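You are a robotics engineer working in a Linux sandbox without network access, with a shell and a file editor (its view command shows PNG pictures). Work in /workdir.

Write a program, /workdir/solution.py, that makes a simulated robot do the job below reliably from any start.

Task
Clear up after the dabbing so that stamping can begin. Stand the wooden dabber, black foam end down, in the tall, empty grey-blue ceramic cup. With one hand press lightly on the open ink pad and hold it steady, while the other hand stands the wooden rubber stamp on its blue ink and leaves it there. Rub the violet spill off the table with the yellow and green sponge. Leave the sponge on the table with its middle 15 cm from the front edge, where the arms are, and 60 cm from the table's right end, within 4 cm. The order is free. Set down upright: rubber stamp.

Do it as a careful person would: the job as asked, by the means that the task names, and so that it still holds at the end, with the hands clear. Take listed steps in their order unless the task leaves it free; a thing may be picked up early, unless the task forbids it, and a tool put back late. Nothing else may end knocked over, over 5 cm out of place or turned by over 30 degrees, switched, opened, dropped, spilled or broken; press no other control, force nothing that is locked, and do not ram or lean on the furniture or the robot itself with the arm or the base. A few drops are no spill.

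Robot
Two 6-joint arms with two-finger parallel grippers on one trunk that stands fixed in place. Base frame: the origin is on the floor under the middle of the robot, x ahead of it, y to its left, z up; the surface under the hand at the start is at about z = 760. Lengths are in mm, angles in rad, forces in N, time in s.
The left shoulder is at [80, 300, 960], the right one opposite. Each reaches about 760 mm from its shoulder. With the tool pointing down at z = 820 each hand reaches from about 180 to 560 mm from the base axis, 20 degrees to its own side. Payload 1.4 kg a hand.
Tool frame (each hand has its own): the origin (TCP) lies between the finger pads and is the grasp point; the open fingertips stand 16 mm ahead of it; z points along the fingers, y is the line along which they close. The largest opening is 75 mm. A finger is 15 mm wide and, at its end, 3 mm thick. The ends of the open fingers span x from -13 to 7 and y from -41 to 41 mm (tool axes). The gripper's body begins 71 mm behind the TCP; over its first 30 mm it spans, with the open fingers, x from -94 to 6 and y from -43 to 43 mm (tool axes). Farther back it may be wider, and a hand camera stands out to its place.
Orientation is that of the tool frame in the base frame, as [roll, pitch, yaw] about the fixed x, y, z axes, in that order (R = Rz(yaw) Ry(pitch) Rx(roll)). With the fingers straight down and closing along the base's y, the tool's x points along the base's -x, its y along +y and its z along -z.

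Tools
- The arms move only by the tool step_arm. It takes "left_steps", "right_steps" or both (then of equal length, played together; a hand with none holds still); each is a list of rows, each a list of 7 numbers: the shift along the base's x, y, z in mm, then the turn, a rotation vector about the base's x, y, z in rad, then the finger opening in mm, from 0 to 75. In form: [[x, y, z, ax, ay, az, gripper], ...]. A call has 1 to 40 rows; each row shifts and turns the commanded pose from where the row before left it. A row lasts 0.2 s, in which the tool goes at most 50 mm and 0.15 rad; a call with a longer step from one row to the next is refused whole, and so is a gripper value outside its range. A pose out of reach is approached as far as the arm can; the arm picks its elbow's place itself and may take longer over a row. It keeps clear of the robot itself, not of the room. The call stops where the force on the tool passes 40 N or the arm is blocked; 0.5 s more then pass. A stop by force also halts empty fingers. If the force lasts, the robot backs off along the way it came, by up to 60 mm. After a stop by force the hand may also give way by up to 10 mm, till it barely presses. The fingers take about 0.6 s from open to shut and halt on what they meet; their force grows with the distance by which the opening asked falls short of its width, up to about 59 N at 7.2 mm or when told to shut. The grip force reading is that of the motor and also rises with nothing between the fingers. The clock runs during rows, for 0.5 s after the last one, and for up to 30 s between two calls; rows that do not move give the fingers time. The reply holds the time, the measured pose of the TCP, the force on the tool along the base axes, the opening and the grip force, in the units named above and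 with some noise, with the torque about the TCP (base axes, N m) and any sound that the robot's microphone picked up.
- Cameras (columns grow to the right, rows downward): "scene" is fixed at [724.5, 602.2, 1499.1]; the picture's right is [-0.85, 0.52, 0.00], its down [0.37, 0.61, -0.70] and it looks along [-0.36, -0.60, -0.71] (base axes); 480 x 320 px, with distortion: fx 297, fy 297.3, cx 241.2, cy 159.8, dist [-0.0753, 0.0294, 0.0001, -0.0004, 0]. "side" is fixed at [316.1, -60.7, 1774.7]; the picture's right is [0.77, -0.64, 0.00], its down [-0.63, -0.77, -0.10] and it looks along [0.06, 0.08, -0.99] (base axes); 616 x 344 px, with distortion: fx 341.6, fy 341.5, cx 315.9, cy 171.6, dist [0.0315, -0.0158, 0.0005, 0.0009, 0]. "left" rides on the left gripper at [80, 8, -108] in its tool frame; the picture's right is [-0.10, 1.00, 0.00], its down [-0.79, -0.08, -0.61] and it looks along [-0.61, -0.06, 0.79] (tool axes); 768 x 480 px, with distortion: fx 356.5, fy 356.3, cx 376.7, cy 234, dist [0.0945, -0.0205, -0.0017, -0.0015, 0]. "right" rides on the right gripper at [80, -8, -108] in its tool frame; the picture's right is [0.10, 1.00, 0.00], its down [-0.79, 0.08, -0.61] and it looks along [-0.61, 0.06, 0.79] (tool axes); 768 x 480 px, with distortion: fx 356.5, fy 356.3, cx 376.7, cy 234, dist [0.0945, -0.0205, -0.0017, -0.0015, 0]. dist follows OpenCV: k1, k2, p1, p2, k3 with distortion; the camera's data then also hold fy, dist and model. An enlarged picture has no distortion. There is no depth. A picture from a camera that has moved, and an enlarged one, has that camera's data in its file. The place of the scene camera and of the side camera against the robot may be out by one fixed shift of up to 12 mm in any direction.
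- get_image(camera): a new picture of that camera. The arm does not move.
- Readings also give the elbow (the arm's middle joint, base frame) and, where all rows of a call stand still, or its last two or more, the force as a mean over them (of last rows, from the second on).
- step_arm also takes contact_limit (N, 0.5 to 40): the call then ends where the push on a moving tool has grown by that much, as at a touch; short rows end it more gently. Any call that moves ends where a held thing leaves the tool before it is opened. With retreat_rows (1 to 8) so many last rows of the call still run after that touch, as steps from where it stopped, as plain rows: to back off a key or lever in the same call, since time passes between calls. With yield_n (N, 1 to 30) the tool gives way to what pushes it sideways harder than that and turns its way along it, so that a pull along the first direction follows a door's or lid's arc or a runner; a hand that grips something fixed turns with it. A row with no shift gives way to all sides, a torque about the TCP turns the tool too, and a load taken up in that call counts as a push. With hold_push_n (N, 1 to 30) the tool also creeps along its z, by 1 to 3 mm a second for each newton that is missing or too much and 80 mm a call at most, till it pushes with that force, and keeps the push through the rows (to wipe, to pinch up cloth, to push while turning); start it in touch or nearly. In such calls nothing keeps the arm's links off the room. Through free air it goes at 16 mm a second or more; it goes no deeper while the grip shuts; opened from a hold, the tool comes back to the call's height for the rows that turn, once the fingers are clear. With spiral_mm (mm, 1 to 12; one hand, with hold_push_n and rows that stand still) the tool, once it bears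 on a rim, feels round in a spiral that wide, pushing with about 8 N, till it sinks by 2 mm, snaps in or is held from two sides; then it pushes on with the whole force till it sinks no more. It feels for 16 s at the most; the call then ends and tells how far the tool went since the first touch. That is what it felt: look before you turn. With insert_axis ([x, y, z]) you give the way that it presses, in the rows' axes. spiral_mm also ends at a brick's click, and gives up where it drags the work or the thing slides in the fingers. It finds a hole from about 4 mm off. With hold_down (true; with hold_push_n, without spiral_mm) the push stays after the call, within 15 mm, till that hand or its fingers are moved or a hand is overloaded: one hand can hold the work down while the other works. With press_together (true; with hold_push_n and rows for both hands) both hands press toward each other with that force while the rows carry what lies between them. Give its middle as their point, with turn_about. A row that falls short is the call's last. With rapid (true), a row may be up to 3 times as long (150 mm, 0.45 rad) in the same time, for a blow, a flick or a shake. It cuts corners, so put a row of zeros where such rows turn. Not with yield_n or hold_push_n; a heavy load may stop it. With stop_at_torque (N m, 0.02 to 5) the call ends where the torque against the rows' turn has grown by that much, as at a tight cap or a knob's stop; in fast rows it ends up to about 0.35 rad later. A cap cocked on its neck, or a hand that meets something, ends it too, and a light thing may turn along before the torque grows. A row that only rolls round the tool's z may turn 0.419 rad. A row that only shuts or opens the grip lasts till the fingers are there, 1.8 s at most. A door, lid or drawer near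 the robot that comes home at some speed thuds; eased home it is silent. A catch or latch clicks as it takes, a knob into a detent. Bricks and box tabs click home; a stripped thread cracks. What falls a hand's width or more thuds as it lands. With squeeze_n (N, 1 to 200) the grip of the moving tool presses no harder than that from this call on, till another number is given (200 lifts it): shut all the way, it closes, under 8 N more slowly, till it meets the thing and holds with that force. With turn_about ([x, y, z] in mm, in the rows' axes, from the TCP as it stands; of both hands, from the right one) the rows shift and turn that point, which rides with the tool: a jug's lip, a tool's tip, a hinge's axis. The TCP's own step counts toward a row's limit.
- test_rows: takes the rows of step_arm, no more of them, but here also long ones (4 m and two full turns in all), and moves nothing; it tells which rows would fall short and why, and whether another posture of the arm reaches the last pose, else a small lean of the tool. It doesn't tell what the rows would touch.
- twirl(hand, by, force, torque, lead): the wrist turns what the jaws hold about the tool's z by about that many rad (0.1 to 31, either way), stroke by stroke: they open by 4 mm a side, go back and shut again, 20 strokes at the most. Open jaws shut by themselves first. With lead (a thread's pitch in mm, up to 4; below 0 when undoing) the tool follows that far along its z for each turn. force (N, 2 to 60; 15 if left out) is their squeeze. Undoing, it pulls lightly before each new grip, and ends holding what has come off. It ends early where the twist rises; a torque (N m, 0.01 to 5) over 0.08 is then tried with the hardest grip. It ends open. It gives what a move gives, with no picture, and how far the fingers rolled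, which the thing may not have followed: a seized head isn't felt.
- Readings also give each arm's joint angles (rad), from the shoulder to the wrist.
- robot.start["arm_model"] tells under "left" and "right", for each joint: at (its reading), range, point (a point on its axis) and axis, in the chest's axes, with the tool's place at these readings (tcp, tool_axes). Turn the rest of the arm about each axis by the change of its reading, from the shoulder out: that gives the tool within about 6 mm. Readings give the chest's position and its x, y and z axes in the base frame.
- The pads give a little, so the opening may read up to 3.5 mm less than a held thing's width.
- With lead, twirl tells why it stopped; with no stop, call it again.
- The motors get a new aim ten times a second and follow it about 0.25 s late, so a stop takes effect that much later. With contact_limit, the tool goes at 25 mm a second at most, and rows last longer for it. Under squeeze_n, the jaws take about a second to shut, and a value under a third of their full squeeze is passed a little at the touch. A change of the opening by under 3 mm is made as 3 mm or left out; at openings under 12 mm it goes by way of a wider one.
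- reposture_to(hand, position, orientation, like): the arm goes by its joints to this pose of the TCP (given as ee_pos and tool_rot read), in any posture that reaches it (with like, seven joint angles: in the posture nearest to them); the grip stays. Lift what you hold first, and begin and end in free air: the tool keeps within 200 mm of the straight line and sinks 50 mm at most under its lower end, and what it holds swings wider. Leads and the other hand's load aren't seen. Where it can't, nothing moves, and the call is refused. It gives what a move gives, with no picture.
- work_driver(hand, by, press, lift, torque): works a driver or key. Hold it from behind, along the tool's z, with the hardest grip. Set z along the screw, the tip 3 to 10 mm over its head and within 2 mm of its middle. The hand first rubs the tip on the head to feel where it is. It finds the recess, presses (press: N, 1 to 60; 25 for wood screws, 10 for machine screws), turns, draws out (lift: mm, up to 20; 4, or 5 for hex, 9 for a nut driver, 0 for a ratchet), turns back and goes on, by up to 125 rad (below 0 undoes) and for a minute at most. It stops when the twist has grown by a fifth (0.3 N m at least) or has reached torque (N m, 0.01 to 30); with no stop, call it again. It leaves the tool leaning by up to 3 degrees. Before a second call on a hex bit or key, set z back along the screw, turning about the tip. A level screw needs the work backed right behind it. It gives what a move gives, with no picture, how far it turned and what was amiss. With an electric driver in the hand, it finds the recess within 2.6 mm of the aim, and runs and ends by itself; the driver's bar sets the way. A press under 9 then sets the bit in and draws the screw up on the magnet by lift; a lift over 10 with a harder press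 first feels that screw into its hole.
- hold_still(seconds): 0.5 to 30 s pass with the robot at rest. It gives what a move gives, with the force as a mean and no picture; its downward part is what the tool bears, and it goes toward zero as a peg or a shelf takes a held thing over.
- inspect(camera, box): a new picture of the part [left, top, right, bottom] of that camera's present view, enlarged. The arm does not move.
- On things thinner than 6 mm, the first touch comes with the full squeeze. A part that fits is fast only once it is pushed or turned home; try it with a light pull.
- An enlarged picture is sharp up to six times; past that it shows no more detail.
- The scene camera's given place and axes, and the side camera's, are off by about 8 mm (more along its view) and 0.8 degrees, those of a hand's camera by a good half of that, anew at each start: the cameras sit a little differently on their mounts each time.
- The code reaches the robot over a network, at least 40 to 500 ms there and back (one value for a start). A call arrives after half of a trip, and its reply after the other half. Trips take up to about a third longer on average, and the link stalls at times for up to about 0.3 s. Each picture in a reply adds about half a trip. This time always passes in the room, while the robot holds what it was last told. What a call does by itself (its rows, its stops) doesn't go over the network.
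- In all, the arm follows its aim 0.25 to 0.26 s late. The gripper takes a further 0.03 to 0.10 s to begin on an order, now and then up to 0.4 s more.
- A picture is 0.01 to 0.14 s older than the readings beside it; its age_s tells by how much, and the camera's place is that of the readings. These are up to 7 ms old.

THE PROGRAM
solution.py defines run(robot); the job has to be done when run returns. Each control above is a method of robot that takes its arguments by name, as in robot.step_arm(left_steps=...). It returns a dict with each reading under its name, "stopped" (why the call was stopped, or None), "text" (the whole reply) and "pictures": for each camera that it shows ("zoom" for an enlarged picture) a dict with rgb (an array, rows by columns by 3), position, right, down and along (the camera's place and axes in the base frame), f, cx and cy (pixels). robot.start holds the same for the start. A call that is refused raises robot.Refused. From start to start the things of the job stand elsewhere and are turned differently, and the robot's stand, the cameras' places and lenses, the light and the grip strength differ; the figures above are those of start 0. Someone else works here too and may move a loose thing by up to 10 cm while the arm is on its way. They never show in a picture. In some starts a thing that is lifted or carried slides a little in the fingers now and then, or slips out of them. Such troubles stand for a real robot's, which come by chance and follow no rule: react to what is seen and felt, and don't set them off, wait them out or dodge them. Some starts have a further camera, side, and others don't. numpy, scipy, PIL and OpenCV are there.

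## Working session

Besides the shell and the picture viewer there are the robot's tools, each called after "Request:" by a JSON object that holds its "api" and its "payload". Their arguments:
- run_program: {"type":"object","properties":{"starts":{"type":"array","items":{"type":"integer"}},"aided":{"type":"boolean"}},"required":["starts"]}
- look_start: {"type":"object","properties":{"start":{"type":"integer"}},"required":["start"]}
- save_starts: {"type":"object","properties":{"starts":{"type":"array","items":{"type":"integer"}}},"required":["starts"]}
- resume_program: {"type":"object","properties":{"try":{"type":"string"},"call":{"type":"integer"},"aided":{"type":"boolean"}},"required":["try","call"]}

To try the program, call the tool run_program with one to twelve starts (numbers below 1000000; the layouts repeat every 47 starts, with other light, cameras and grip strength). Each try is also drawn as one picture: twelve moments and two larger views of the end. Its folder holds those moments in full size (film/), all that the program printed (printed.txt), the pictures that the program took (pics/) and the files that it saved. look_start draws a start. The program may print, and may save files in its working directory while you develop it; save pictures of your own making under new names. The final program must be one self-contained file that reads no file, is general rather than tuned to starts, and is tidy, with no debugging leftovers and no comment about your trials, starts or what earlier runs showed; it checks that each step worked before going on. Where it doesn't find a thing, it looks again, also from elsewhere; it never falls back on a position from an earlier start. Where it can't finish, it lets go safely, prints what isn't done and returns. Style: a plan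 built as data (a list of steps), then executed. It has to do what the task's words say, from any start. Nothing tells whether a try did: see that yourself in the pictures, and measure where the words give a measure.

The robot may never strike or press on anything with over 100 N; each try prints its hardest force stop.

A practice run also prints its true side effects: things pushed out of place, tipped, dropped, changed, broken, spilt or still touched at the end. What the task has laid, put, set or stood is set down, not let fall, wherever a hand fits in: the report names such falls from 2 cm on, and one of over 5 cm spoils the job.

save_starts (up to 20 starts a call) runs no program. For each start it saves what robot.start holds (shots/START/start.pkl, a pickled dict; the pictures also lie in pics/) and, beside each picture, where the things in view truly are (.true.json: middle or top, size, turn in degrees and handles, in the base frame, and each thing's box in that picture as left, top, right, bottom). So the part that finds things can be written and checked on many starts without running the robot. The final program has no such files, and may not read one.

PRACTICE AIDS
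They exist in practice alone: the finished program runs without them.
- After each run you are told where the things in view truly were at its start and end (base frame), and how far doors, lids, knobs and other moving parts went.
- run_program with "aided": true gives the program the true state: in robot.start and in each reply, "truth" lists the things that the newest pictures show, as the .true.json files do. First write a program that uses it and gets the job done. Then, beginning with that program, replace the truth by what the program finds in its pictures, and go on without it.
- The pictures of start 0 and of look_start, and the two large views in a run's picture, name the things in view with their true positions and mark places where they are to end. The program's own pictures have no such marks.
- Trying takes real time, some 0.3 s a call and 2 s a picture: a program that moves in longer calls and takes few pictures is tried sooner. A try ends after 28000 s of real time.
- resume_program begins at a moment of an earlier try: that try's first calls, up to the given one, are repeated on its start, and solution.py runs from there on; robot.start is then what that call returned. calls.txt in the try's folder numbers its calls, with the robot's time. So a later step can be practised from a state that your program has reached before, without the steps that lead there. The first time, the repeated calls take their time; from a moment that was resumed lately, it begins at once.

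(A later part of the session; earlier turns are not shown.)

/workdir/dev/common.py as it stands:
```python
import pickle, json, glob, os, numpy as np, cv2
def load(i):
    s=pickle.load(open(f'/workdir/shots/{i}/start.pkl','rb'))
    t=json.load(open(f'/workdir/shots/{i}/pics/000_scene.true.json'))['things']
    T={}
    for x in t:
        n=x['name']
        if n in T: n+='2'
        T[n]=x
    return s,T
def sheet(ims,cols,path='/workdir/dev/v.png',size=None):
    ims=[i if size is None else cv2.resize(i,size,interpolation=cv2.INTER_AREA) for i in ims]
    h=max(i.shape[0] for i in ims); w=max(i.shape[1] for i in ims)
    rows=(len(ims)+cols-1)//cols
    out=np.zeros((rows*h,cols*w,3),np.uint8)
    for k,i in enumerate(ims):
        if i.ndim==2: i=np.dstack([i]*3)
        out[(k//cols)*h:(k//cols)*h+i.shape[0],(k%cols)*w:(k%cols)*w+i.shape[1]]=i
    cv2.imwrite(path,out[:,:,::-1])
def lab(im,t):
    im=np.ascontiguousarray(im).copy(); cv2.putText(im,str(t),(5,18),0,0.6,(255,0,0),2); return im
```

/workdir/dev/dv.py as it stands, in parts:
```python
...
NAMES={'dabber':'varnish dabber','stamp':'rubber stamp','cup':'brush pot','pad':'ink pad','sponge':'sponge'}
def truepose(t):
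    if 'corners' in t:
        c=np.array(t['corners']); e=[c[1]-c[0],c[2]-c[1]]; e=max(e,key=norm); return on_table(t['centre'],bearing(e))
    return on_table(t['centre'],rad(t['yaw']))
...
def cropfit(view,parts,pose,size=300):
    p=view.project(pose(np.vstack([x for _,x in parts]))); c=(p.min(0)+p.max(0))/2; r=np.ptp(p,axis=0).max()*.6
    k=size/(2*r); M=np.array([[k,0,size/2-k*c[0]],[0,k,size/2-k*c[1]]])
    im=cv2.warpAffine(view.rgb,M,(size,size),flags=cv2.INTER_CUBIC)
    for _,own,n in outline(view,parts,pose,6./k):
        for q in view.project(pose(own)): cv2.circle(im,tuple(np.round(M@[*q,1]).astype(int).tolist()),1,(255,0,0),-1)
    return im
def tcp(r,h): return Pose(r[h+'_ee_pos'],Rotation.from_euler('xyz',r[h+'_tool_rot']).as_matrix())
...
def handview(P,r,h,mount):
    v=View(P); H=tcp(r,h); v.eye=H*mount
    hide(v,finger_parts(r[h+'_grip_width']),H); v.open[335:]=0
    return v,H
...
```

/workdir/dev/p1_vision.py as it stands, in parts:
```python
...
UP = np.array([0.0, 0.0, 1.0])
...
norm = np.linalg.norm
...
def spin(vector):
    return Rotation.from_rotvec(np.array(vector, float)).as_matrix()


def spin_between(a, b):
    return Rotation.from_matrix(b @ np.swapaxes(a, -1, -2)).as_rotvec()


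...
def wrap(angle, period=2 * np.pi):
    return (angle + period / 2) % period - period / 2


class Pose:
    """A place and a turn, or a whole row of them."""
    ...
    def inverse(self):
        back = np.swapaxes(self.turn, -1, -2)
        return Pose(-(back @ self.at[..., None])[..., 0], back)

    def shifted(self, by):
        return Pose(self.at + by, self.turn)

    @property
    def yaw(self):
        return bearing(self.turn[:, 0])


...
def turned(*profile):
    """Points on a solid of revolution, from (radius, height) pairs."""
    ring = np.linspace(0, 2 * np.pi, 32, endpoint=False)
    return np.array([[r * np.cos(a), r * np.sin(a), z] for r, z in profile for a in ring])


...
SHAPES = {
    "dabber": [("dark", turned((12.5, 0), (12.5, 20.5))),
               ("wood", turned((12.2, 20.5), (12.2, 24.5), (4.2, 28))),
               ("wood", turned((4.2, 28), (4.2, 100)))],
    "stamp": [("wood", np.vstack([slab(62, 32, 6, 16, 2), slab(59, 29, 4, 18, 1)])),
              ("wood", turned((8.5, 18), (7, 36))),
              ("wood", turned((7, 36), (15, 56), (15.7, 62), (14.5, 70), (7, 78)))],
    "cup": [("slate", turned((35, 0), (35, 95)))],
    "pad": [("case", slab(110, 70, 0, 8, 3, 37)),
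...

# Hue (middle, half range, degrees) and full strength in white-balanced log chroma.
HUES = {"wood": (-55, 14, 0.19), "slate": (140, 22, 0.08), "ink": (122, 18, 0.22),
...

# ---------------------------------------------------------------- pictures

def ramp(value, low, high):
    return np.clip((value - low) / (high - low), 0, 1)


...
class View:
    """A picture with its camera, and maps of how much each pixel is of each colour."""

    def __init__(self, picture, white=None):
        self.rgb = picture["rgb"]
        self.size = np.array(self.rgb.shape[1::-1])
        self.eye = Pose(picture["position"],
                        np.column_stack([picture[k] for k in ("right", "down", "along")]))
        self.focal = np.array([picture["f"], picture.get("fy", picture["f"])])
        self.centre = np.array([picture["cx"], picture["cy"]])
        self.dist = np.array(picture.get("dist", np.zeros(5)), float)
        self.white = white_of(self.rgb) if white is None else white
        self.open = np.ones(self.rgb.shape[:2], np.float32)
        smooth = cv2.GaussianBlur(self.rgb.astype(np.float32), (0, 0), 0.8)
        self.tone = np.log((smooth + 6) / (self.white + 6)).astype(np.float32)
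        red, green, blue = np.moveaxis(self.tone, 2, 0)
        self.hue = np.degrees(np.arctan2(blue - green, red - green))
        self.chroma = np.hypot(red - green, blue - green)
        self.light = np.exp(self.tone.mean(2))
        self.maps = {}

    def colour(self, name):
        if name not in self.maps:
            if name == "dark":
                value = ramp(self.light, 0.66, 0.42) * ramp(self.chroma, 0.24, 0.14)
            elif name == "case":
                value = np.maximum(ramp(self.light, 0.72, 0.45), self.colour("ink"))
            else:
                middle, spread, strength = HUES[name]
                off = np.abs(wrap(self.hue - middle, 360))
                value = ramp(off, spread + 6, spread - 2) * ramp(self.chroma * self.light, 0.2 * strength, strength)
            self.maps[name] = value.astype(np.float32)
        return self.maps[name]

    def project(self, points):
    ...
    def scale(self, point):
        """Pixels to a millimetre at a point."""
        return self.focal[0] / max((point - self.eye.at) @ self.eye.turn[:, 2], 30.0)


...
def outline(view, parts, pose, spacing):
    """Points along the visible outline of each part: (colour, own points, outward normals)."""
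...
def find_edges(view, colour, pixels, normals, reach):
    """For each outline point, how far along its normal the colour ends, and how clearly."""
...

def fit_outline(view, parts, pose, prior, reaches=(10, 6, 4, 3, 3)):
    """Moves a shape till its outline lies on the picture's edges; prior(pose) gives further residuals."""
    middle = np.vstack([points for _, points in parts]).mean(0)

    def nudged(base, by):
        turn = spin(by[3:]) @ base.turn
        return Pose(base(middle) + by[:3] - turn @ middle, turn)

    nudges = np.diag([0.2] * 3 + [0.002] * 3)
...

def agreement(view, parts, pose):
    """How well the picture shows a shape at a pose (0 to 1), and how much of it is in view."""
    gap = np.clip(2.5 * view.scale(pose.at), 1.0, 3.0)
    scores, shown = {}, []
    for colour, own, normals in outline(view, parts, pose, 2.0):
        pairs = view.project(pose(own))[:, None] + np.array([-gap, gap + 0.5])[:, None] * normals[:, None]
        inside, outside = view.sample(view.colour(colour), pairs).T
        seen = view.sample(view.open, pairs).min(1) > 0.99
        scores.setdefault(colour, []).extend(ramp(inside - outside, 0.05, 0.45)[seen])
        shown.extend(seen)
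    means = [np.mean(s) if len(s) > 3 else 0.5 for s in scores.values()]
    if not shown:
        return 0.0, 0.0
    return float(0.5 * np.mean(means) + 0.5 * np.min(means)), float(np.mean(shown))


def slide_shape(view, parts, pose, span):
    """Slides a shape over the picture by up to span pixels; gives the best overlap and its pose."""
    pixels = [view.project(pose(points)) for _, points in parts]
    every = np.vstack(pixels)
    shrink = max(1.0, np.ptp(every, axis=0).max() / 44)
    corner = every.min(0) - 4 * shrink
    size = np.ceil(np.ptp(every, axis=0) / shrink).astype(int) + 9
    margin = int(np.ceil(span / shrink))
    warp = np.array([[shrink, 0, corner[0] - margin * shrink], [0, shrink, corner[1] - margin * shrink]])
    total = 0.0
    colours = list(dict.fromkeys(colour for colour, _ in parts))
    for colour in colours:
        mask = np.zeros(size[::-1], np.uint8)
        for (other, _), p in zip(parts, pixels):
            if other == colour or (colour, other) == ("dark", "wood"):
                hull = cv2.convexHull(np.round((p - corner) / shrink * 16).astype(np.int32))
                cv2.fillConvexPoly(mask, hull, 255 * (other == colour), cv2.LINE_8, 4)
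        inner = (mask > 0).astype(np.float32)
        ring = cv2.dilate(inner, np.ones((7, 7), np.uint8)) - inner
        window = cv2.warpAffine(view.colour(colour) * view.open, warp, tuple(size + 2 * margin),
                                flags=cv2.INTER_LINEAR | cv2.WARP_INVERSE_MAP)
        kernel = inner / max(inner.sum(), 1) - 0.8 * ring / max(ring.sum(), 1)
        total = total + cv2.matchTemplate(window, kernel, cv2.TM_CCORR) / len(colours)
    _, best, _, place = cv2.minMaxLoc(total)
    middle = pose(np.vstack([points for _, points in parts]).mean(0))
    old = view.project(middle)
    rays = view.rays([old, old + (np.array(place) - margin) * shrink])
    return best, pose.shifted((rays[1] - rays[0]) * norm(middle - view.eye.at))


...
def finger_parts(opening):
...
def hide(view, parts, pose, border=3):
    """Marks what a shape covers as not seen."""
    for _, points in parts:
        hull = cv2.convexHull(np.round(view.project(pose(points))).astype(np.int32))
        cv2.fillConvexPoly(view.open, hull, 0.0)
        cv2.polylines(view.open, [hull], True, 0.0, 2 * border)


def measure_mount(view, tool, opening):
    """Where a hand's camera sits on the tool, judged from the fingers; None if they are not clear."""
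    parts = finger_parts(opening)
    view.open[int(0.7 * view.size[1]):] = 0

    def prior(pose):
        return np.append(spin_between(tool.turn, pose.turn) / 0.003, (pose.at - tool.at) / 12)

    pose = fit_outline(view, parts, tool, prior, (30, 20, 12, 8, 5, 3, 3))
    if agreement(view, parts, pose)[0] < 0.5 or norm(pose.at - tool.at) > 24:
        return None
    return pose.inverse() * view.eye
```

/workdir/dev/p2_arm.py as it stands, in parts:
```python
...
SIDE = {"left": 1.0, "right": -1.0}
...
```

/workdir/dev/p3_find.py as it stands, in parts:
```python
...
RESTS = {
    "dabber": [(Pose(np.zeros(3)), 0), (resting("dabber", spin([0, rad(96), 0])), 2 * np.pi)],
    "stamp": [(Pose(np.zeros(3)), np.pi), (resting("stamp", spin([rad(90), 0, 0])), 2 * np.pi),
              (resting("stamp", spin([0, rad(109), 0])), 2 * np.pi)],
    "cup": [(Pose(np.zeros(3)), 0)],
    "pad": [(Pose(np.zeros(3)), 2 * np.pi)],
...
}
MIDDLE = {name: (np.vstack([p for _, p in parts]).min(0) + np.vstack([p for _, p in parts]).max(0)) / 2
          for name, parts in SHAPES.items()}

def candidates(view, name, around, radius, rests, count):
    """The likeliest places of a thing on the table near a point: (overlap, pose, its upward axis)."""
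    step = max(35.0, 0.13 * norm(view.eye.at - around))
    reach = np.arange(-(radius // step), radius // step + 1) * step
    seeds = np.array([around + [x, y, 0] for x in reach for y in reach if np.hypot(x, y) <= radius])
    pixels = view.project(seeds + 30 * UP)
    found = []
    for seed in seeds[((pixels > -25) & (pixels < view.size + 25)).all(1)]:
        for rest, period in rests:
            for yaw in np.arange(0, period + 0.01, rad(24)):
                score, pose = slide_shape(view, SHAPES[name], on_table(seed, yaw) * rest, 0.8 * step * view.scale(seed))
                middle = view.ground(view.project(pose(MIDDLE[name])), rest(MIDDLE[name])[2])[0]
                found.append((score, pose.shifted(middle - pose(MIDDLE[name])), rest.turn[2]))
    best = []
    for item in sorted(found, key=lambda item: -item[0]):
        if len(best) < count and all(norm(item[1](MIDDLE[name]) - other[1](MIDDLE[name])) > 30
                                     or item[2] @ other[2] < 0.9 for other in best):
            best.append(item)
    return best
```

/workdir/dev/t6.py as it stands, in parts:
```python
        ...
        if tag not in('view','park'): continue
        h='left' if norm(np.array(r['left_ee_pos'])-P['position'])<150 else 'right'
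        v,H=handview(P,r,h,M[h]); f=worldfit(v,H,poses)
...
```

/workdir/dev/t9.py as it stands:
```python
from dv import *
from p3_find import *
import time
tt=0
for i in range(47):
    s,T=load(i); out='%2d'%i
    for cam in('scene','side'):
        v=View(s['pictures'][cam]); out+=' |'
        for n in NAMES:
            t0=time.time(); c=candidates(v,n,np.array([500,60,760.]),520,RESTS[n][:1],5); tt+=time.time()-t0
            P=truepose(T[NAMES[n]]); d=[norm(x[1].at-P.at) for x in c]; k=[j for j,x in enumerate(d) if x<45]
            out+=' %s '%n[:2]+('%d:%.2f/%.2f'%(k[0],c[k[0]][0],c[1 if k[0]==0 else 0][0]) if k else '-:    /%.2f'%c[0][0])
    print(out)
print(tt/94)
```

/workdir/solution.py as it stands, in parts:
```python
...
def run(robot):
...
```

View /workdir/dev/v.png

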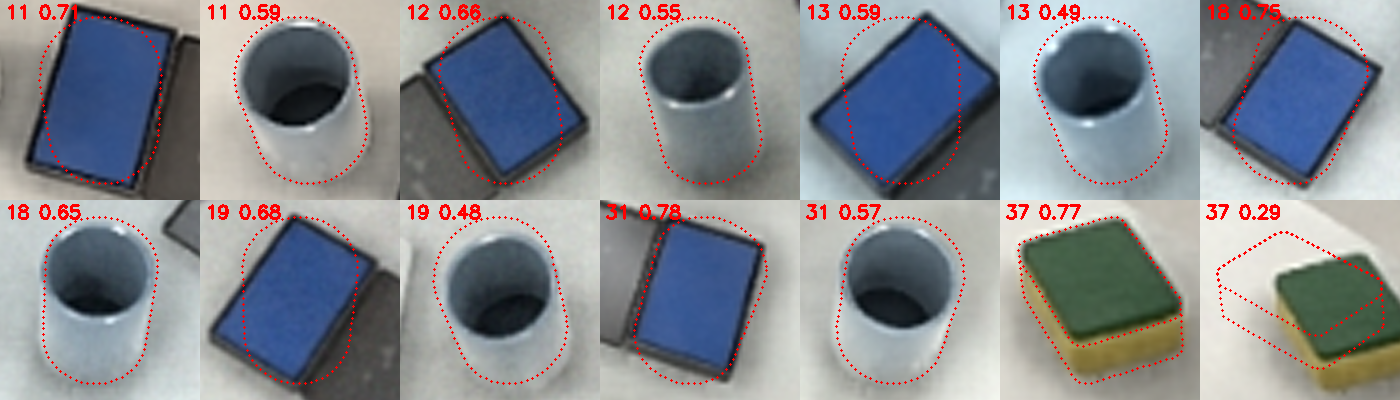

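```bash
cd /workdir/dev; cat > t11.py <<'EOF'
from dv import *
from p3_find import *
ims=[]
for run in('007_start1','007_start9','007_start31','006_start0'):
    L=pickle.load(open(f'/workdir/runs/{run}/log.pkl','rb')); i=int(run.split('start')[1]); s,T=load(i)
    P=truepose(T['brush pot']); k=0
    for tag,r,pic,tr in L:
        if tag!='view': continue
        v=View(pic); p=v.project(P(SHAPES['cup'][0][1]))
        if p.min()>0 and p[:,0].max()<768 and p[:,1].max()<260 and k<6 and norm(v.eye.at-P.at)<420:
            sc,Q=slide_shape(v,SHAPES['cup'],P,40); im=cropfit(v,[('slate',turned((42,-5),(42,100)))],Q,230); ims.append(lab(im,'%d d%d'%(i,norm(v.eye.at-P.at)))); k+=1
sheet(ims,6)
for i in range(47):
    s,T=load(i); o='%2d'%i
    for cam in ('scene','side'):
        v=View(s['pictures'][cam]); P=truepose(T['ink pad']); c=candidates(v,'pad',P.at,100,RESTS['pad'],1)[0]; o+=' %s'%(c[1].at-P.at)[:2].round()
        P=truepose(T['sponge']); c=candidates(v,'sponge',P.at,100,RESTS['sponge'][:1],1)[0]; o+=' %s |'%(c[1].at-P.at)[:2].round()
    if i%4==1: print(o)
EOF
python3 t11.py
```

```text
 1 [13.  8.] [19. 22.] | [-10.  -7.] [-11. -11.] |
 5 [ 6. -8.] [ 7. -4.] | [4. 0.] [7. 3.] |
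 9 [-18.  14.] [-14.  11.] | [-0.  0.] [ 4. -4.] |
13 [ 5. -6.] [  9. -11.] | [-6. -5.] [ -4. -10.] |
17 [-3.  3.] [-2.  8.] | [ 0. -9.] [ 3. -2.] |
21 [ 1. 13.] [ 3. 19.] | [4. 2.] [4. 4.] |
25 [6. 0.] [14. -1.] | [-1. 10.] [-0.  8.] |
29 [ 17. -22.] [12. -8.] | [-3.  3.] [1. 7.] |
33 [ 21. -18.] [ 22. -15.] | [ 0. -0.] [ 2. -3.] |
37 [20. 23.] [23. 37.] | [ 0. -4.] [ 0. -3.] |
41 [-4. -7.] [ -2. -12.] | [ 0. -0.] [-3.  2.] |
45 [-6. -1.] [-7. -0.] | [9. 1.] [ 4. -1.] |
```

View /workdir/dev/v.png

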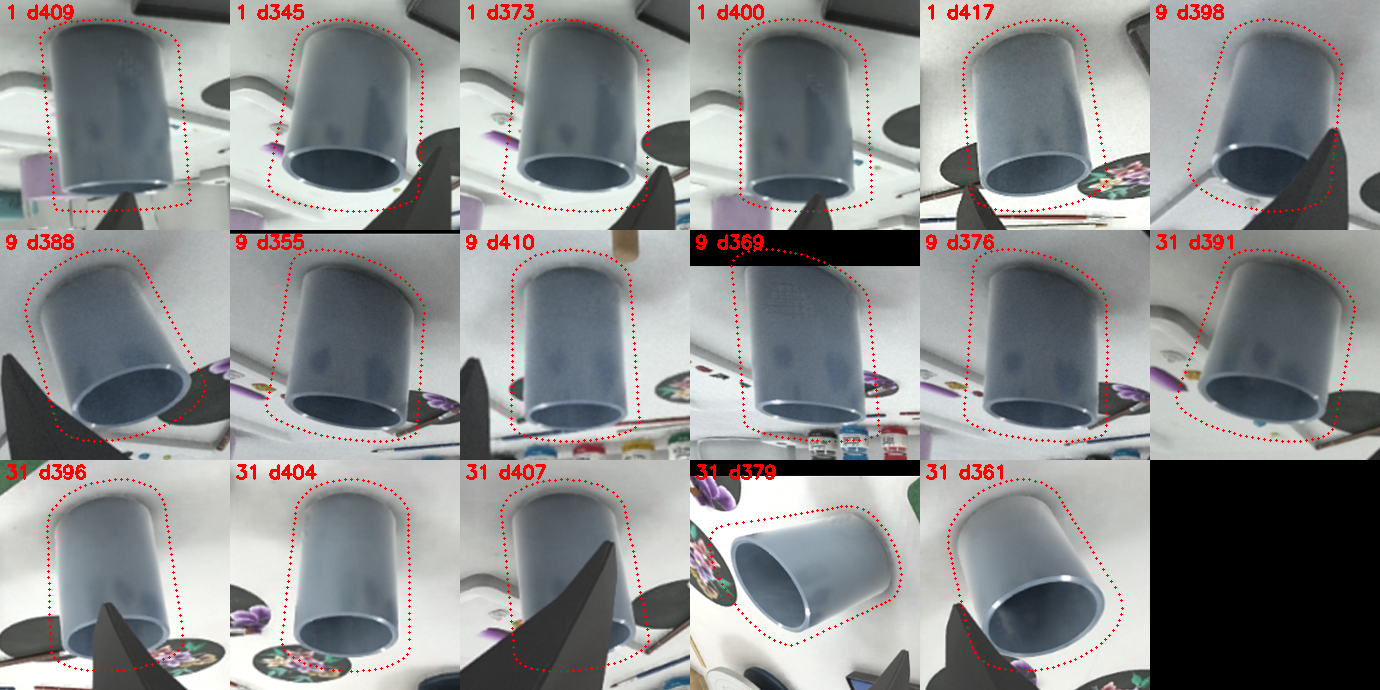

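```bash
cd /workdir/dev; cp p1_vision.py old_p1.py; python3 - <<'EOF'
s=open('p1_vision.py').read()
a=s.index('def fit_outline('); b=s.index('def agreement(')
s=s[:a]+'''def fit_outlines(view, shapes, model, spread, reaches=(14, 10, 6, 4, 3, 3)):
    """Finds the numbers for which model(numbers), a pose for each shape, lays the outlines on the edges seen.

    spread tells how far from zero each number is expected to lie.
    """
    spread = np.array(spread, float)
    numbers = np.zeros(len(spread))
    for reach in reaches:
        pieces, trust = [], []
        for k, (parts, pose) in enumerate(zip(shapes, model(numbers))):
            clarity = [np.zeros(0)]
            for colour, own, normals in outline(view, parts, pose, 3.0):
                pixels = view.project(pose(own))
                shift, clear = find_edges(view, colour, pixels, normals, reach)
                pieces.append((k, own, normals, pixels + shift[:, None] * normals))
                clarity.append(clear)
            clarity = np.concatenate(clarity)
            trust.extend(clarity * min(1.0, 40 / max(clarity.sum(), 1)))
        if not pieces:
            break

        def errors(values):
            poses = model(values)
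            return np.concatenate([((view.project(poses[k](own)) - edges) * normals).sum(1)
                                   for k, own, normals, edges in pieces])

        for _ in range(3):
            now = errors(numbers)
            weight = np.sqrt(trust / (1 + (now / (0.3 * reach)) ** 2)) / (0.2 * reach)
            slopes = np.column_stack([errors(numbers + nudge) - now for nudge in 0.01 * np.diag(spread)]) / 0.01
            numbers = numbers - spread * np.linalg.lstsq(np.vstack([weight[:, None] * slopes, np.eye(len(spread))]),
                                                         np.append(weight * now, numbers / spread), rcond=None)[0]
    return numbers


'''+s[b:]
a=s.index('def measure_mount(')
s=s[:a]+'''def measure_mount(view, tool, opening):
    """Where a hand's camera sits on the tool, judged from the fingers if they are clear."""
    parts = finger_parts(opening)
    view.open[int(0.7 * view.size[1]):] = 0
    shift = fit_outlines(view, [parts], lambda by: [tool.shifted(by)], [12] * 3, (30, 20, 12, 8, 5, 3, 3))
    clear = agreement(view, parts, tool.shifted(shift))[0] > 0.5 and norm(shift) < 24
    return tool.shifted(shift * clear).inverse() * view.eye
'''
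s=s.replace('''    "cup": [("slate", turned((35, 0), (35, 95)))],''','''    "cup": [("slate", turned((33, 0), (35, 95))),
            ("hollow", turned((30.5, 95)))],''')
s=s.replace('''            else:
                middle, spread, strength = HUES[name]
                off = np.abs(wrap(self.hue - middle, 360))
                value = ramp(off, spread + 6, spread - 2) * ramp(self.chroma * self.light, 0.2 * strength, strength)
''','''            elif name == "hollow":
                value = ramp(self.light, 0.75, 0.3) * ramp(self.chroma, 0.5, 0.38)
            else:
                middle, spread, strength, most = HUES[name]
                value = (ramp(np.abs(wrap(self.hue - middle, 360)), spread + 6, spread - 2)
                         * ramp(self.chroma * self.light, 0.2 * strength, strength)
                         * ramp(self.chroma, 1.25 * most, most))
''')
a=s.index('# Hue (middle'); b=s.index('# ---------------------------------------------------------------- pictures')
s=s[:a]+'''# Colours against white: middle and half range of the hue in degrees, full strength, highest saturation.
HUES = {"wood": (-55, 14, 0.19, 3), "slate": (140, 22, 0.08, 0.34), "ink": (122, 18, 0.22, 3),
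        "green": (-146, 25, 0.15, 3), "foam": (-115, 50, 0.15, 3), "violet": (50, 28, 0.12, 3)}


'''+s[b:]
s=s.replace('''    def shifted(self, by):
        return Pose(self.at + by, self.turn)
''','''    def shifted(self, by):
        return Pose(self.at + by, self.turn)

    def swung(self, vector, pivot):
        turn = spin(vector)
        return Pose(turn @ (self.at - pivot) + pivot, turn @ self.turn)
''')
open('p1_vision.py','w').write(s)
EOF
python3 t9.py | awk '{print $1,$3,$4,$7,$8,$14,$15,$18,$19}' | column -c 200
```

```text
bash: column: command not found
```

```bash
cd /workdir/dev; python3 t9.py | awk '{printf "%s %s %s | ", $1,$8,$19} NR%4==0{print ""}'
```

```text
0 0:0.70/0.27 0:0.63/0.28 | 1 0:0.70/0.26 0:0.64/0.28 | 2 0:0.69/0.27 cu | 3 0:0.69/0.26 cu | 
4 0:0.64/0.29 0:0.58/0.29 | 5 0:0.69/0.26 0:0.66/0.32 | 6 0:0.65/0.28 cu | 7 0:0.65/0.26 0:0.53/0.27 | 
8 0:0.64/0.25 0:0.63/0.28 | 9 0:0.58/0.27 0:0.65/0.31 | 10 0:0.63/0.29 0:0.65/0.27 | 11 0:0.68/0.26 0:0.58/0.31 | 
12 0:0.64/0.28 0:0.63/0.28 | 13 0:0.62/0.29 0:0.67/0.28 | 14 0:0.73/0.27 0:0.61/0.27 | 15 0:0.70/0.27 cu | 
16 0:0.62/0.32 0:0.65/0.28 | 17 0:0.68/0.29 cu | 18 0:0.69/0.29 0:0.68/0.29 | 19 0:0.62/0.26 cu | 
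20 0:0.68/0.30 0:0.64/0.27 | 21 0:0.64/0.37 0:0.62/0.30 | 22 0:0.68/0.27 0:0.64/0.28 | 23 cu cu | 
24 0:0.73/0.29 cu | 25 0:0.70/0.27 0:0.64/0.29 | 26 0:0.67/0.25 0:0.66/0.28 | 27 0:0.71/0.27 0:0.60/0.33 | 
28 0:0.63/0.27 0:0.65/0.28 | 29 0:0.67/0.31 0:0.65/0.28 | 30 0:0.70/0.26 0:0.64/0.27 | 31 0:0.68/0.27 0:0.55/0.33 | 
32 0:0.69/0.27 0:0.64/0.29 | 33 0:0.67/0.30 0:0.56/0.28 | 34 0:0.66/0.30 0:0.62/0.28 | 35 0:0.68/0.37 0:0.64/0.30 | 
36 0:0.68/0.25 0:0.67/0.27 | 37 0:0.72/0.29 0:0.63/0.28 | 38 0:0.70/0.28 0:0.63/0.28 | 39 0:0.68/0.32 0:0.62/0.25 | 
40 0:0.69/0.28 0:0.58/0.28 | 41 0:0.60/0.30 0:0.58/0.27 | 42 0:0.70/0.28 0:0.63/0.29 | 43 0:0.64/0.28 0:0.65/0.28 | 
44 0:0.71/0.26 0:0.61/0.27 | 45 0:0.66/0.25 cu | 46 0:0.70/0.28 0:0.63/0.27 | 1.1343750192763957   | 
```

```bash
cd /workdir/dev; python3 - <<'EOF'
s=open('p1_vision.py').read()
a=s.index('def fit_outlines('); b=s.index('def agreement(')
s=s[:a]+'''def middle_of(parts):
    points = np.vstack([points for _, points in parts])
    return (points.min(0) + points.max(0)) / 2


def fit_outline(view, parts, pose, covariance, start=np.zeros(3), reaches=(14, 10, 6, 4, 3, 3)):
    """The shift and the turn about its middle that lay a shape's outline on the edges seen.

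    Takes the covariance of these six numbers; gives them, their new covariance and the fitted pose.
    """
    middle = pose(middle_of(parts))
    root = np.linalg.cholesky(covariance)
    numbers = np.linalg.solve(root, np.append(start, np.zeros(3)))
    weighted = np.zeros((1, 6))

    def placed(values):
        change = root @ values
        return pose.swung(change[3:], middle).shifted(change[:3])

    for reach in reaches:
        found = []
        for colour, own, normals in outline(view, parts, placed(numbers), 3.0):
            pixels = view.project(placed(numbers)(own))
            shift, clear = find_edges(view, colour, pixels, normals, reach)
            found.append((own, normals, pixels + shift[:, None] * normals, clear))
        if not found:
            break
        own, normals, edges, clear = (np.concatenate(x) for x in zip(*found))
        trust = clear * min(1.0, 40 / max(clear.sum(), 1))

        def errors(values):
            return ((view.project(placed(values)(own)) - edges) * normals).sum(1)

        for _ in range(2):
            now = errors(numbers)
            weight = np.sqrt(trust / (1 + (now / (0.3 * reach)) ** 2)) / (0.25 * reach)
            weighted = 100 * weight[:, None] * np.column_stack([errors(numbers + n) - now for n in np.eye(6) / 100])
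            numbers = numbers - np.linalg.solve(weighted.T @ weighted + np.eye(6), weighted.T @ (weight * now) + numbers)
    return root @ numbers, root @ np.linalg.solve(weighted.T @ weighted + np.eye(6), root.T), placed(numbers)


'''+s[b:]
s=s.replace('''    shift = fit_outlines(view, [parts], lambda by: [tool.shifted(by)], [12] * 3, (30, 20, 12, 8, 5, 3, 3))
    clear = agreement(view, parts, tool.shifted(shift))[0] > 0.5 and norm(shift) < 24
    return tool.shifted(shift * clear).inverse() * view.eye
''','''    change, _, pose = fit_outline(view, parts, tool, np.diag([12.0] * 3 + [0.003] * 3) ** 2,
                                  reaches=(30, 20, 12, 8, 5, 3, 3))
    clear = agreement(view, parts, pose)[0] > 0.5 and norm(change) < 24
    return (pose if clear else tool).inverse() * view.eye
''')
s=s.replace('''    middle = pose(np.vstack([points for _, points in parts]).mean(0))
    old = view''','''    middle = pose(middle_of(parts))
    old = view''')
s=s.replace('''    def __init__(self, picture, white=None):
        self.rgb = picture["rgb"]
        self.size = np.array(self.rgb.shape[1::-1])
        self.eye = Pose(picture["position"],
                        np.column_stack([picture[k] for k in ("right", "down", "along")]))
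''','''    def __init__(self, camera, picture, white=None):
        self.camera, self.rgb = camera, picture["rgb"]
        self.size = np.array(self.rgb.shape[1::-1])
        self.eye = Pose(picture["position"], np.column_stack([picture[k] for k in ("right", "down", "along")]))
        self.given, self.pivot = self.eye, self.eye.at
''')
open('p1_vision.py','w').write(s)
s=open('p3_find.py').read()
a=s.index('MIDDLE = '); b=s.index('def candidates')
s=s[:a]+'MIDDLE = {name: middle_of(parts) for name, parts in SHAPES.items()}\n\n\n'+s[b:]
s=s.replace('''(overlap, pose, its upward axis)."""''','''(overlap, pose)."""''')
a=s.index('                found.append((score')
s=s[:a]+'''                found.append((score, pose.shifted(middle - pose(MIDDLE[name])), middle))
    best = []
    for score, pose, middle in sorted(found, key=lambda item: -item[0]):
        if len(best) < count and all(norm(middle - other(MIDDLE[name])) > 30 or pose.turn[2] @ other.turn[2] < 0.9
                                     for _, other in best):
            best.append((score, pose))
    return best


class Belief:
    """Where the things stand and how far each camera is off, with their joint covariance: a Kalman filter."""

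    HAND_ERROR = np.array([3.5] * 3 + [0.04] * 3)
    FIXED_ERROR = np.array([11.0] * 3 + [0.014] * 3)

    def __init__(self):
        cameras = dict(left=self.HAND_ERROR, right=self.HAND_ERROR, scene=self.FIXED_ERROR, side=self.FIXED_ERROR)
        sizes = {**cameras, **dict.fromkeys(SHAPES, np.ones(3))}
        ends = np.cumsum([len(size) for size in sizes.values()])
        self.slot = {name: np.arange(end - len(sizes[name]), end) for name, end in zip(sizes, ends)}
        self.covariance = np.diag(np.concatenate(list(sizes.values())) ** 2)
        self.error = {camera: np.zeros(6) for camera in cameras}
        self.things = {}

    def middle(self, name):
        return self.things[name](MIDDLE[name])

    def doubt(self, name):
        return np.sqrt(self.covariance.diagonal()[self.slot[name][:2]].sum())

    def corrected(self, camera, given, pivot):
        return given.swung(self.error[camera][3:], pivot).shifted(self.error[camera][:3])

    def loosen(self, name, keep, size):
        """Keeps only a share of what is known about a camera or thing whose errors have that size."""
        slot = self.slot[name]
        self.covariance[slot] *= keep[:, None]
        self.covariance[:, slot] *= keep
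        self.covariance[slot, slot] += (1 - keep ** 2) * size ** 2

    def moved(self, hand, amount):
        """A hand's errors change with its posture."""
        keep = np.repeat([0.6, 0.93], 3) ** amount
        self.loosen(hand, keep, self.HAND_ERROR)
        self.error[hand] = self.error[hand] * keep

    def put(self, name, pose, doubt):
        self.things[name] = pose
        self.loosen(name, np.zeros(3), np.array([doubt, doubt, min(doubt / 60, 0.3)]))

    def sight(self, view, name):
        """Looks for a thing where it is expected; if it is there, takes that in and tells how well it was seen."""
        parts, pose, middle = SHAPES[name], self.things[name], self.middle(name)
        view.eye = self.corrected(view.camera, view.given, view.pivot)
        effect = np.zeros((6, len(self.covariance)))
        effect[:, self.slot[name]] = np.eye(6)[:, [0, 1, 5]]
        effect[:, self.slot[view.camera]] = -np.eye(6)
        effect[:3, self.slot[view.camera][3:]] = np.cross(np.eye(3), middle - view.pivot)
        along = np.append(middle - view.eye.at, np.zeros(3)) * 0.015
        inexact = np.diag([0.8] * 3 + [0.06 if name == "cup" else 0.02] * 3) ** 2 + np.outer(along, along)
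        expected = effect @ self.covariance @ effect.T + inexact
        span = 2 * np.sqrt(expected.diagonal()[:3].sum()) * view.scale(middle)
        start = slide_shape(view, parts, pose, span)[1].at - pose.at
        change, left, fitted = fit_outline(view, parts, pose, expected, start)
        score, shown = agreement(view, parts, fitted)
        self.last = (name, score, shown, change @ np.linalg.solve(expected, change), change, fitted)
        if score < 0.55 or shown < 0.3 or change @ np.linalg.solve(expected, change) > 30:
            return 0.0
        gain = np.linalg.solve(expected, effect @ self.covariance).T
        self.covariance = self.covariance - gain @ (expected - left) @ gain.T
        change = gain @ change
        self.error = {camera: error + change[self.slot[camera]] for camera, error in self.error.items()}
        for other, pose in self.things.items():
            x, y, yaw = change[self.slot[other]]
            self.things[other] = pose.swung(UP * yaw, self.middle(other)).shifted([x, y, 0])
        view.eye = self.corrected(view.camera, view.given, view.pivot)
        return score * shown
'''
open('p3_find.py','w').write(s)
EOF
cat > t12.py <<'EOF'
from dv import *
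from p3_find import *
import time,sys
np.set_printoptions(linewidth=200,suppress=True,precision=1)
stats={}
for run in('007_start1','007_start9','007_start31'):
    L=pickle.load(open(f'/workdir/runs/{run}/log.pkl','rb')); i=int(run.split('start')[1]); s,T=load(i)
    mount={h:measure_mount(View(h,s['pictures'][h]),tcp(s,h),s[h+'_grip_width']) for h in SIDE}
    B=Belief(); inv={v:k for k,v in NAMES.items()}; last={}; cam=None; nw=0
    def errs(tr):
        o=''
        for n in B.things:
            t=[x for x in tr if x['name']==NAMES[n]]
            if t and 'centre' in t[0]: o+=' %s%s'%(n[:2],(B.things[n].at-truepose(t[0]).at)[:2].round().astype(int))
        return o
    for tag,r,pic,tr in L:
        if tag=='whole': cam=('scene','side')[nw]; nw+=1; whole=View(cam,pic); T0=tr; continue
        if tag in inv:
            if cam=='side' and len(sys.argv)>1: continue
            n=inv[tag]
            if n not in B.things: B.put(n,candidates(whole,n,np.array([500,60,760.]),520,RESTS[n][:1],1)[0][1],60)
            v=View(cam,pic,whole.white); ok=B.sight(v,n); print(i,cam,n,np.round(B.last[1:4],2).tolist(), errs(T0) if n=='sponge' else '')
        if tag=='view':
            h='left' if norm(pic['position']-np.array(r['left_ee_pos']))<150 else 'right'
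            H=tcp(r,h); v=View(h,pic); v.eye=v.given=H*mount[h]; v.pivot=H.at
            hide(v,finger_parts(r[h+'_grip_width']),H); v.open[335:]=0
            B.moved(h,min(1.5,norm(H.at-last[h].at)/300+norm(spin_between(H.turn,last[h].turn))/.8) if h in last else 0); last[h]=H
            o=''
            for n in('pad','sponge','stamp','dabber','cup'):
                v.eye=B.corrected(h,v.given,v.pivot)
                if agreement(v,SHAPES[n],B.things[n])[1]>.4 and norm(B.middle(n)-v.eye.at)<520 and (B.middle(n)-v.eye.at)@v.eye.turn[:,2]>60:
                    t0=time.time(); ok=B.sight(v,n); stats.setdefault(n,[]).append([ok>0,*B.last[1:4],time.time()-t0]); o+=' %s%s%.2f/%d'%(n[:2],'+' if ok else '!',B.last[1],B.last[3])
            if len(stats['pad'] if 'pad' in stats else [])%5==0 or '!' in o: print(i,h[0],B.error[h][:3],np.degrees(B.error[h][3:]),o,'|',errs(T0))
for n,x in stats.items(): x=np.array(x); print(n,len(x),x[:,0].mean(),np.percentile(x[:,1],[5,25,50]).round(2).tolist(),np.percentile(x[:,3],[50,90]),x[:,4].mean())
EOF
python3 t12.py noside
```

```text
1 scene dabber [0.8, 1.0, 1.74] 
1 scene stamp [0.85, 1.0, 2.78] 
1 scene cup [0.86, 1.0, 0.26] 
1 scene pad [0.74, 1.0, 1.62] 
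1 scene sponge [0.84, 1.0, 16.48]  da[7 4] st[6 2] cu[4 7] pa[5 6] sp[ 9 12]
1 l [ 0.3  0.2 -0.8] [ 2.4  0.5 -0.9]  pa+0.81/1 st+1.00/2 da!0.25/1 |  da[3 1] st[1 0] cu[2 4] pa[2 3] sp[6 9]
1 l [-0.2 -0.7  0.2] [ 1.4  0.6 -1.1]  pa+0.94/1 st+0.95/1 da!0.46/1 cu+0.70/0 |  da[3 1] st[1 0] cu[3 5] pa[2 4] sp[8 9]
1 l [-1.  -0.8 -0.4] [ 1.2  0.7 -1.7]  pa+0.94/2 st+1.00/8 da+0.77/0 |  da[ 1 -1] st[ 1 -1] cu[1 0] pa[1 0] sp[3 4]
1 l [ 0.5 -0.6 -1.7] [ 1.1  0.7 -1.6]  pa+0.99/0 sp+1.00/2 st+1.00/1 da!0.38/0 cu+0.66/0 |  da[ 0 -2] st[ 0 -2] cu[ 0 -2] pa[ 0 -1] sp[1 2]
1 l [-0.4 -0.6 -2.6] [ 1.6  0.5 -1.9]  pa+0.61/1 st+0.94/5 da+0.84/0 |  da[ 0 -2] st[ 0 -2] cu[ 0 -2] pa[ 1 -1] sp[1 2]
1 l [ 0.7 -1.1  1.4] [ 0.5  0.7 -1.6]  sp+1.00/3 st+0.87/1 da+0.74/0 |  da[ 0 -1] st[ 0 -2] cu[ 0 -1] pa[ 0 -1] sp[1 3]
1 l [-0.3  0.1  2.1] [ 0.9  0.6 -1.6]  pa+0.96/1 da!0.40/0 cu+0.64/1 |  da[ 0 -2] st[ 0 -2] cu[ 0 -2] pa[ 1 -1] sp[1 3]
1 l [-1.2 -0.4  1.3] [ 0.8  1.  -1.5]  pa+0.98/1 st+1.00/3 da+0.62/1 cu+0.62/1 |  da[ 1 -2] st[ 1 -1] cu[ 2 -2] pa[ 1 -1] sp[2 2]
1 l [-0.3  0.8 -1.2] [ 1.4  0.9 -1.3]  cu+0.72/1 |  da[ 0 -2] st[ 1 -2] cu[ 1 -2] pa[ 1 -1] sp[1 2]
1 l [ 0.4  0.6 -0.2] [ 1.7  0.8 -2.2]  pa+1.00/0 sp+1.00/2 cu+0.70/0 |  da[ 0 -2] st[ 1 -2] cu[ 1 -2] pa[ 1 -1] sp[1 2]
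1 r [ 2.4 -2.2 -4.8] [-0.7  0.3 -1.8]  sp+1.00/7 |  da[ 0 -2] st[ 0 -2] cu[ 0 -2] pa[ 0 -1] sp[-1  3]
1 r [-1.8 -2.2 -1.7] [ 0.3  1.6 -3.1]  pa+0.93/3 cu+0.83/2 |  da[ 0 -1] st[ 1 -1] cu[-1 -2] pa[ 0 -1] sp[-2  2]
1 r [-0.9 -3.4 -2.6] [ 0.1  0.8 -2.7]  st+0.98/2 |  da[0 0] st[1 0] cu[-1 -2] pa[ 0 -1] sp[-2  2]
1 r [-0.9  0.3 -2.2] [ 0.8  0.3 -2.8]  pa+0.99/0 sp+1.00/7 da+0.61/3 cu+0.82/4 |  da[0 0] st[1 0] cu[-1 -1] pa[ 0 -1] sp[-2  1]
1 r [ 0.3 -0.6 -4. ] [ 0.6 -0.3 -3.1]  pa+0.99/1 sp+1.00/5 cu+0.77/2 |  da[0 0] st[1 0] cu[-1 -1] pa[0 0] sp[-2  1]
9 scene dabber [0.86, 1.0, 0.91] 
9 scene stamp [0.87, 1.0, 1.2] 
9 scene cup [0.75, 1.0, 0.29] 
9 scene pad [0.87, 1.0, 2.26] 
9 scene sponge [1.0, 1.0, 7.33]  da[-6  0] st[-7 -1] cu[-7  3] pa[-7  2] sp[-5  3]
9 l [-0.8  0.3  1.8] [-0.2 -1.2  2.1]  pa+1.00/0 cu+0.71/0 |  da[1 0] st[1 0] cu[0 0] pa[ 1 -1] sp[0 1]
9 l [-0.9  0.9  0.5] [ 0.2 -0.7  2.1]  da!0.52/1 cu+0.69/0 |  da[1 0] st[2 0] cu[1 0] pa[ 1 -1] sp[0 1]
9 l [0.1 1.4 1.7] [-0.2 -1.1  2.5]  da!0.50/1 cu+0.56/1 |  da[0 0] st[2 0] cu[ 1 -1] pa[ 2 -1] sp[1 0]
9 l [-0.4 -1.   3.4] [-1.  -1.1  1.8]  pa+1.00/0 sp+1.00/1 da!0.25/1 cu+0.88/0 |  da[1 1] st[2 0] cu[ 2 -1] pa[2 0] sp[1 1]
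9 l [-0.7 -0.8  3.4] [-0.9 -1.3  2. ]  pa+1.00/2 cu+0.78/0 |  da[1 0] st[2 0] cu[ 3 -1] pa[2 0] sp[2 1]
9 l [-2.1 -0.7  2.5] [-0.8 -1.   2.3]  da+0.66/0 cu+0.80/1 |  da[2 1] st[2 0] cu[3 0] pa[3 0] sp[3 1]
9 r [-4.1  2.8  4.1] [ 1.6 -0.5 -2. ]  pa+1.00/1 st+0.97/1 da+0.81/2 |  da[2 0] st[2 0] cu[ 2 -1] pa[ 2 -1] sp[0 1]
9 r [-1.   3.1  2.6] [ 2.6 -1.4 -1.9]  pa+1.00/2 st+0.91/3 da!0.28/3 cu+0.85/1 |  da[2 0] st[2 0] cu[ 2 -1] pa[ 2 -1] sp[0 1]
9 r [-2.6  2.2  4.1] [ 2.  -0.8 -2. ]  pa+1.00/0 st+0.91/2 da!0.25/4 |  da[2 0] st[2 0] cu[ 3 -1] pa[ 2 -1] sp[1 1]
9 r [-1.9 -0.9  4.6] [ 2.2 -0.6 -1.8]  pa+0.99/1 st+0.93/2 da!0.25/2 |  da[2 0] st[2 0] cu[ 3 -1] pa[ 3 -1] sp[1 1]
9 r [-4.5  0.5  4.5] [ 3.5 -0.2 -1.2]  pa+0.94/4 st+0.90/3 da!0.54/2 |  da[2 0] st[3 0] cu[ 3 -1] pa[ 3 -1] sp[1 1]
31 scene dabber [0.84, 1.0, 1.19] 
31 scene stamp [0.99, 1.0, 2.34] 
31 scene cup [0.64, 1.0, 0.66] 
31 scene pad [0.79, 1.0, 0.1] 
31 scene sponge [1.0, 1.0, 10.67]  da[ 4 -9] st[ 3 -8] cu[ 4 -7] pa[ 3 -7] sp[ 5 -7]
31 l [-0.1 -0.3 -0.7] [ 0.3  0.5 -0.4]  pa+0.95/0 st+1.00/2 da!0.27/0 |  da[ 5 -2] st[ 5 -1] cu[ 5 -2] pa[ 5 -2] sp[ 6 -2]
31 l [ 0.4  0.6 -1.2] [ 0.9  0.9 -0.2]  pa+0.96/1 da+0.63/0 |  da[ 3 -3] st[ 3 -1] cu[ 4 -3] pa[ 3 -2] sp[ 4 -3]
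31 l [-0.3 -0.4 -1. ] [ 1.1  0.3 -0.6]  pa+0.99/0 st+0.93/2 da!0.32/0 |  da[ 4 -2] st[ 3 -1] cu[ 5 -2] pa[ 4 -2] sp[ 6 -2]
31 l [-0.2  0.2 -0.8] [ 2.1  0.  -0.1]  pa+1.00/3 st+0.98/3 da!0.38/1 cu+0.73/1 |  da[ 3 -2] st[ 3 -1] cu[ 5 -2] pa[ 4 -2] sp[ 5 -3]
31 l [-0.9 -1.6 -1.9] [ 0.1  0.3 -0.4]  pa+0.83/3 st+1.00/4 da!0.49/1 |  da[ 3 -2] st[3 0] cu[ 5 -2] pa[ 4 -2] sp[ 5 -2]
31 l [ 0.4  2.2 -4.3] [ 1.   0.6 -0.2]  cu+0.95/5 |  da[ 3 -3] st[ 3 -2] cu[ 3 -6] pa[ 3 -4] sp[ 2 -5]
31 l [ 1.9  0.5 -0.3] [ 0.1  0.4 -1.3]  pa+0.98/1 st+0.95/1 da!0.55/1 |  da[ 2 -3] st[ 3 -2] cu[ 2 -6] pa[ 2 -4] sp[ 2 -6]
31 l [ 0.6 -0.7  2.5] [ 1.   0.6 -0.6]  pa+0.98/1 st+0.94/0 da+0.69/0 |  da[ 2 -1] st[ 3 -1] cu[ 3 -4] pa[ 3 -2] sp[ 3 -4]
31 l [2.5 0.8 2. ] [ 1.3  1.3 -1. ]  pa+0.94/1 sp+1.00/4 cu!0.50/1 |  da[ 2 -2] st[ 3 -1] cu[ 2 -5] pa[ 2 -2] sp[ 2 -4]
31 r [ 1.3 -2.4 -2.8] [ 1.8  0.7 -0.5]  pa+0.99/1 sp+1.00/10 cu+0.80/3 |  da[2 0] st[2 0] cu[ 1 -3] pa[ 2 -1] sp[ 0 -3]
31 r [-0.1 -2.8 -1.7] [ 1.2  1.  -0.9]  cu+0.97/0 |  da[2 0] st[3 0] cu[ 1 -3] pa[ 2 -1] sp[ 0 -2]
31 r [-0.  -3.5 -0.2] [ 0.6  0.9 -1.1]  cu+0.97/1 |  da[2 0] st[2 0] cu[ 1 -2] pa[ 2 -1] sp[ 0 -2]
31 r [-0.1 -2.6 -1.1] [ 0.7  1.1 -1.1]  cu+0.97/0 |  da[2 0] st[2 0] cu[ 1 -2] pa[ 2 -1] sp[ 0 -2]
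31 r [-0.3 -2.8 -1.8] [ 1.4  1.3 -0.2]  pa+1.00/0 sp+0.96/3 cu+0.84/0 |  da[2 1] st[3 1] cu[ 1 -1] pa[2 0] sp[ 1 -1]
31 r [ 1.2 -2.5 -2.5] [ 1.8  0.  -0.8]  sp+1.00/5 cu+0.67/2 |  da[2 1] st[2 1] cu[ 1 -1] pa[2 0] sp[ 1 -1]
31 r [ 2.4 -1.7 -3.6] [ 2.2  0.7 -1. ]  pa+0.99/4 sp+1.00/9 cu+0.71/2 |  da[2 1] st[3 2] cu[ 1 -1] pa[2 1] sp[ 0 -1]
31 r [ 0.6 -2.6 -1.1] [ 1.4  0.9 -1.1]  cu+0.89/1 |  da[2 1] st[3 2] cu[ 1 -1] pa[2 1] sp[ 0 -1]
pad 91 1.0 [0.81, 0.93, 0.98] [1.6 4.2] 0.02393108933836549
stamp 66 1.0 [0.88, 0.94, 0.98] [2.5 5.9] 0.0193754362337517
dabber 67 0.7611940298507462 [0.26, 0.56, 0.62] [1.  3.4] 0.018280128934490148
cup 77 0.987012987012987 [0.59, 0.7, 0.77] [1.  3.1] 0.017132192463069768
sponge 32 1.0 [0.99, 1.0, 1.0] [5.4 9.4] 0.01818671077489853
```

```bash
cd /workdir/dev; sed -e "s|; o+=' %s%s%.2f/%d'|; (ims.append(lab(cropfit(v,SHAPES[n],B.last[5],230),'%d %.2f'%(i,B.last[1]))) if (n=='dabber' and B.last[1]<.5 and len(ims)<12) else None); (ims2.append(lab(cropfit(v,SHAPES[n],B.last[5],230),'%d %.2f'%(i,B.last[3]))) or print('SP',B.last[4][:3],np.degrees(B.last[4][3:])) if n=='sponge' and len(ims2)<12 and norm(B.middle(n)-v.eye.at)<400 else None); o+=' %s%s%.2f/%d'|" -e "s/^stats={}/stats={};ims=[];ims2=[]/" t12.py > t13.py; echo "sheet(ims+ims2,6)" >> t13.py; python3 t13.py | grep SP
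```

```text
SP [-3.9  8.1 12.1] [ 0.4 -1.4  2.4]
SP [-9.9 -1.2  9.4] [-0.5  0.5 -0.8]
SP [-10.3   1.7  -0.6] [-0.7  1.7  0.2]
SP [-5.6 -6.5  9.4] [-0.8  0.1 -0. ]
SP [-5.2 -3.5 10.9] [-0.7  0.3 -0.3]
SP [-17.6  -6.2  -3.5] [-1.9  2.8  1.6]
SP [-5.   4.5 11. ] [0.8 0.6 1.7]
SP [-17.    1.9  12.4] [1.2 2.6 0.9]
SP [-1.5  6.4  5.3] [ 1.9 -0.1  0.4]
SP [-8.4 -7.3 -6. ] [-1.6  1.2 -0.4]
SP [-3.2  7.5  4.1] [-0.1 -0.2  0.3]
SP [-4.1 -7.  14.5] [-0.6  0.2  0.9]
```

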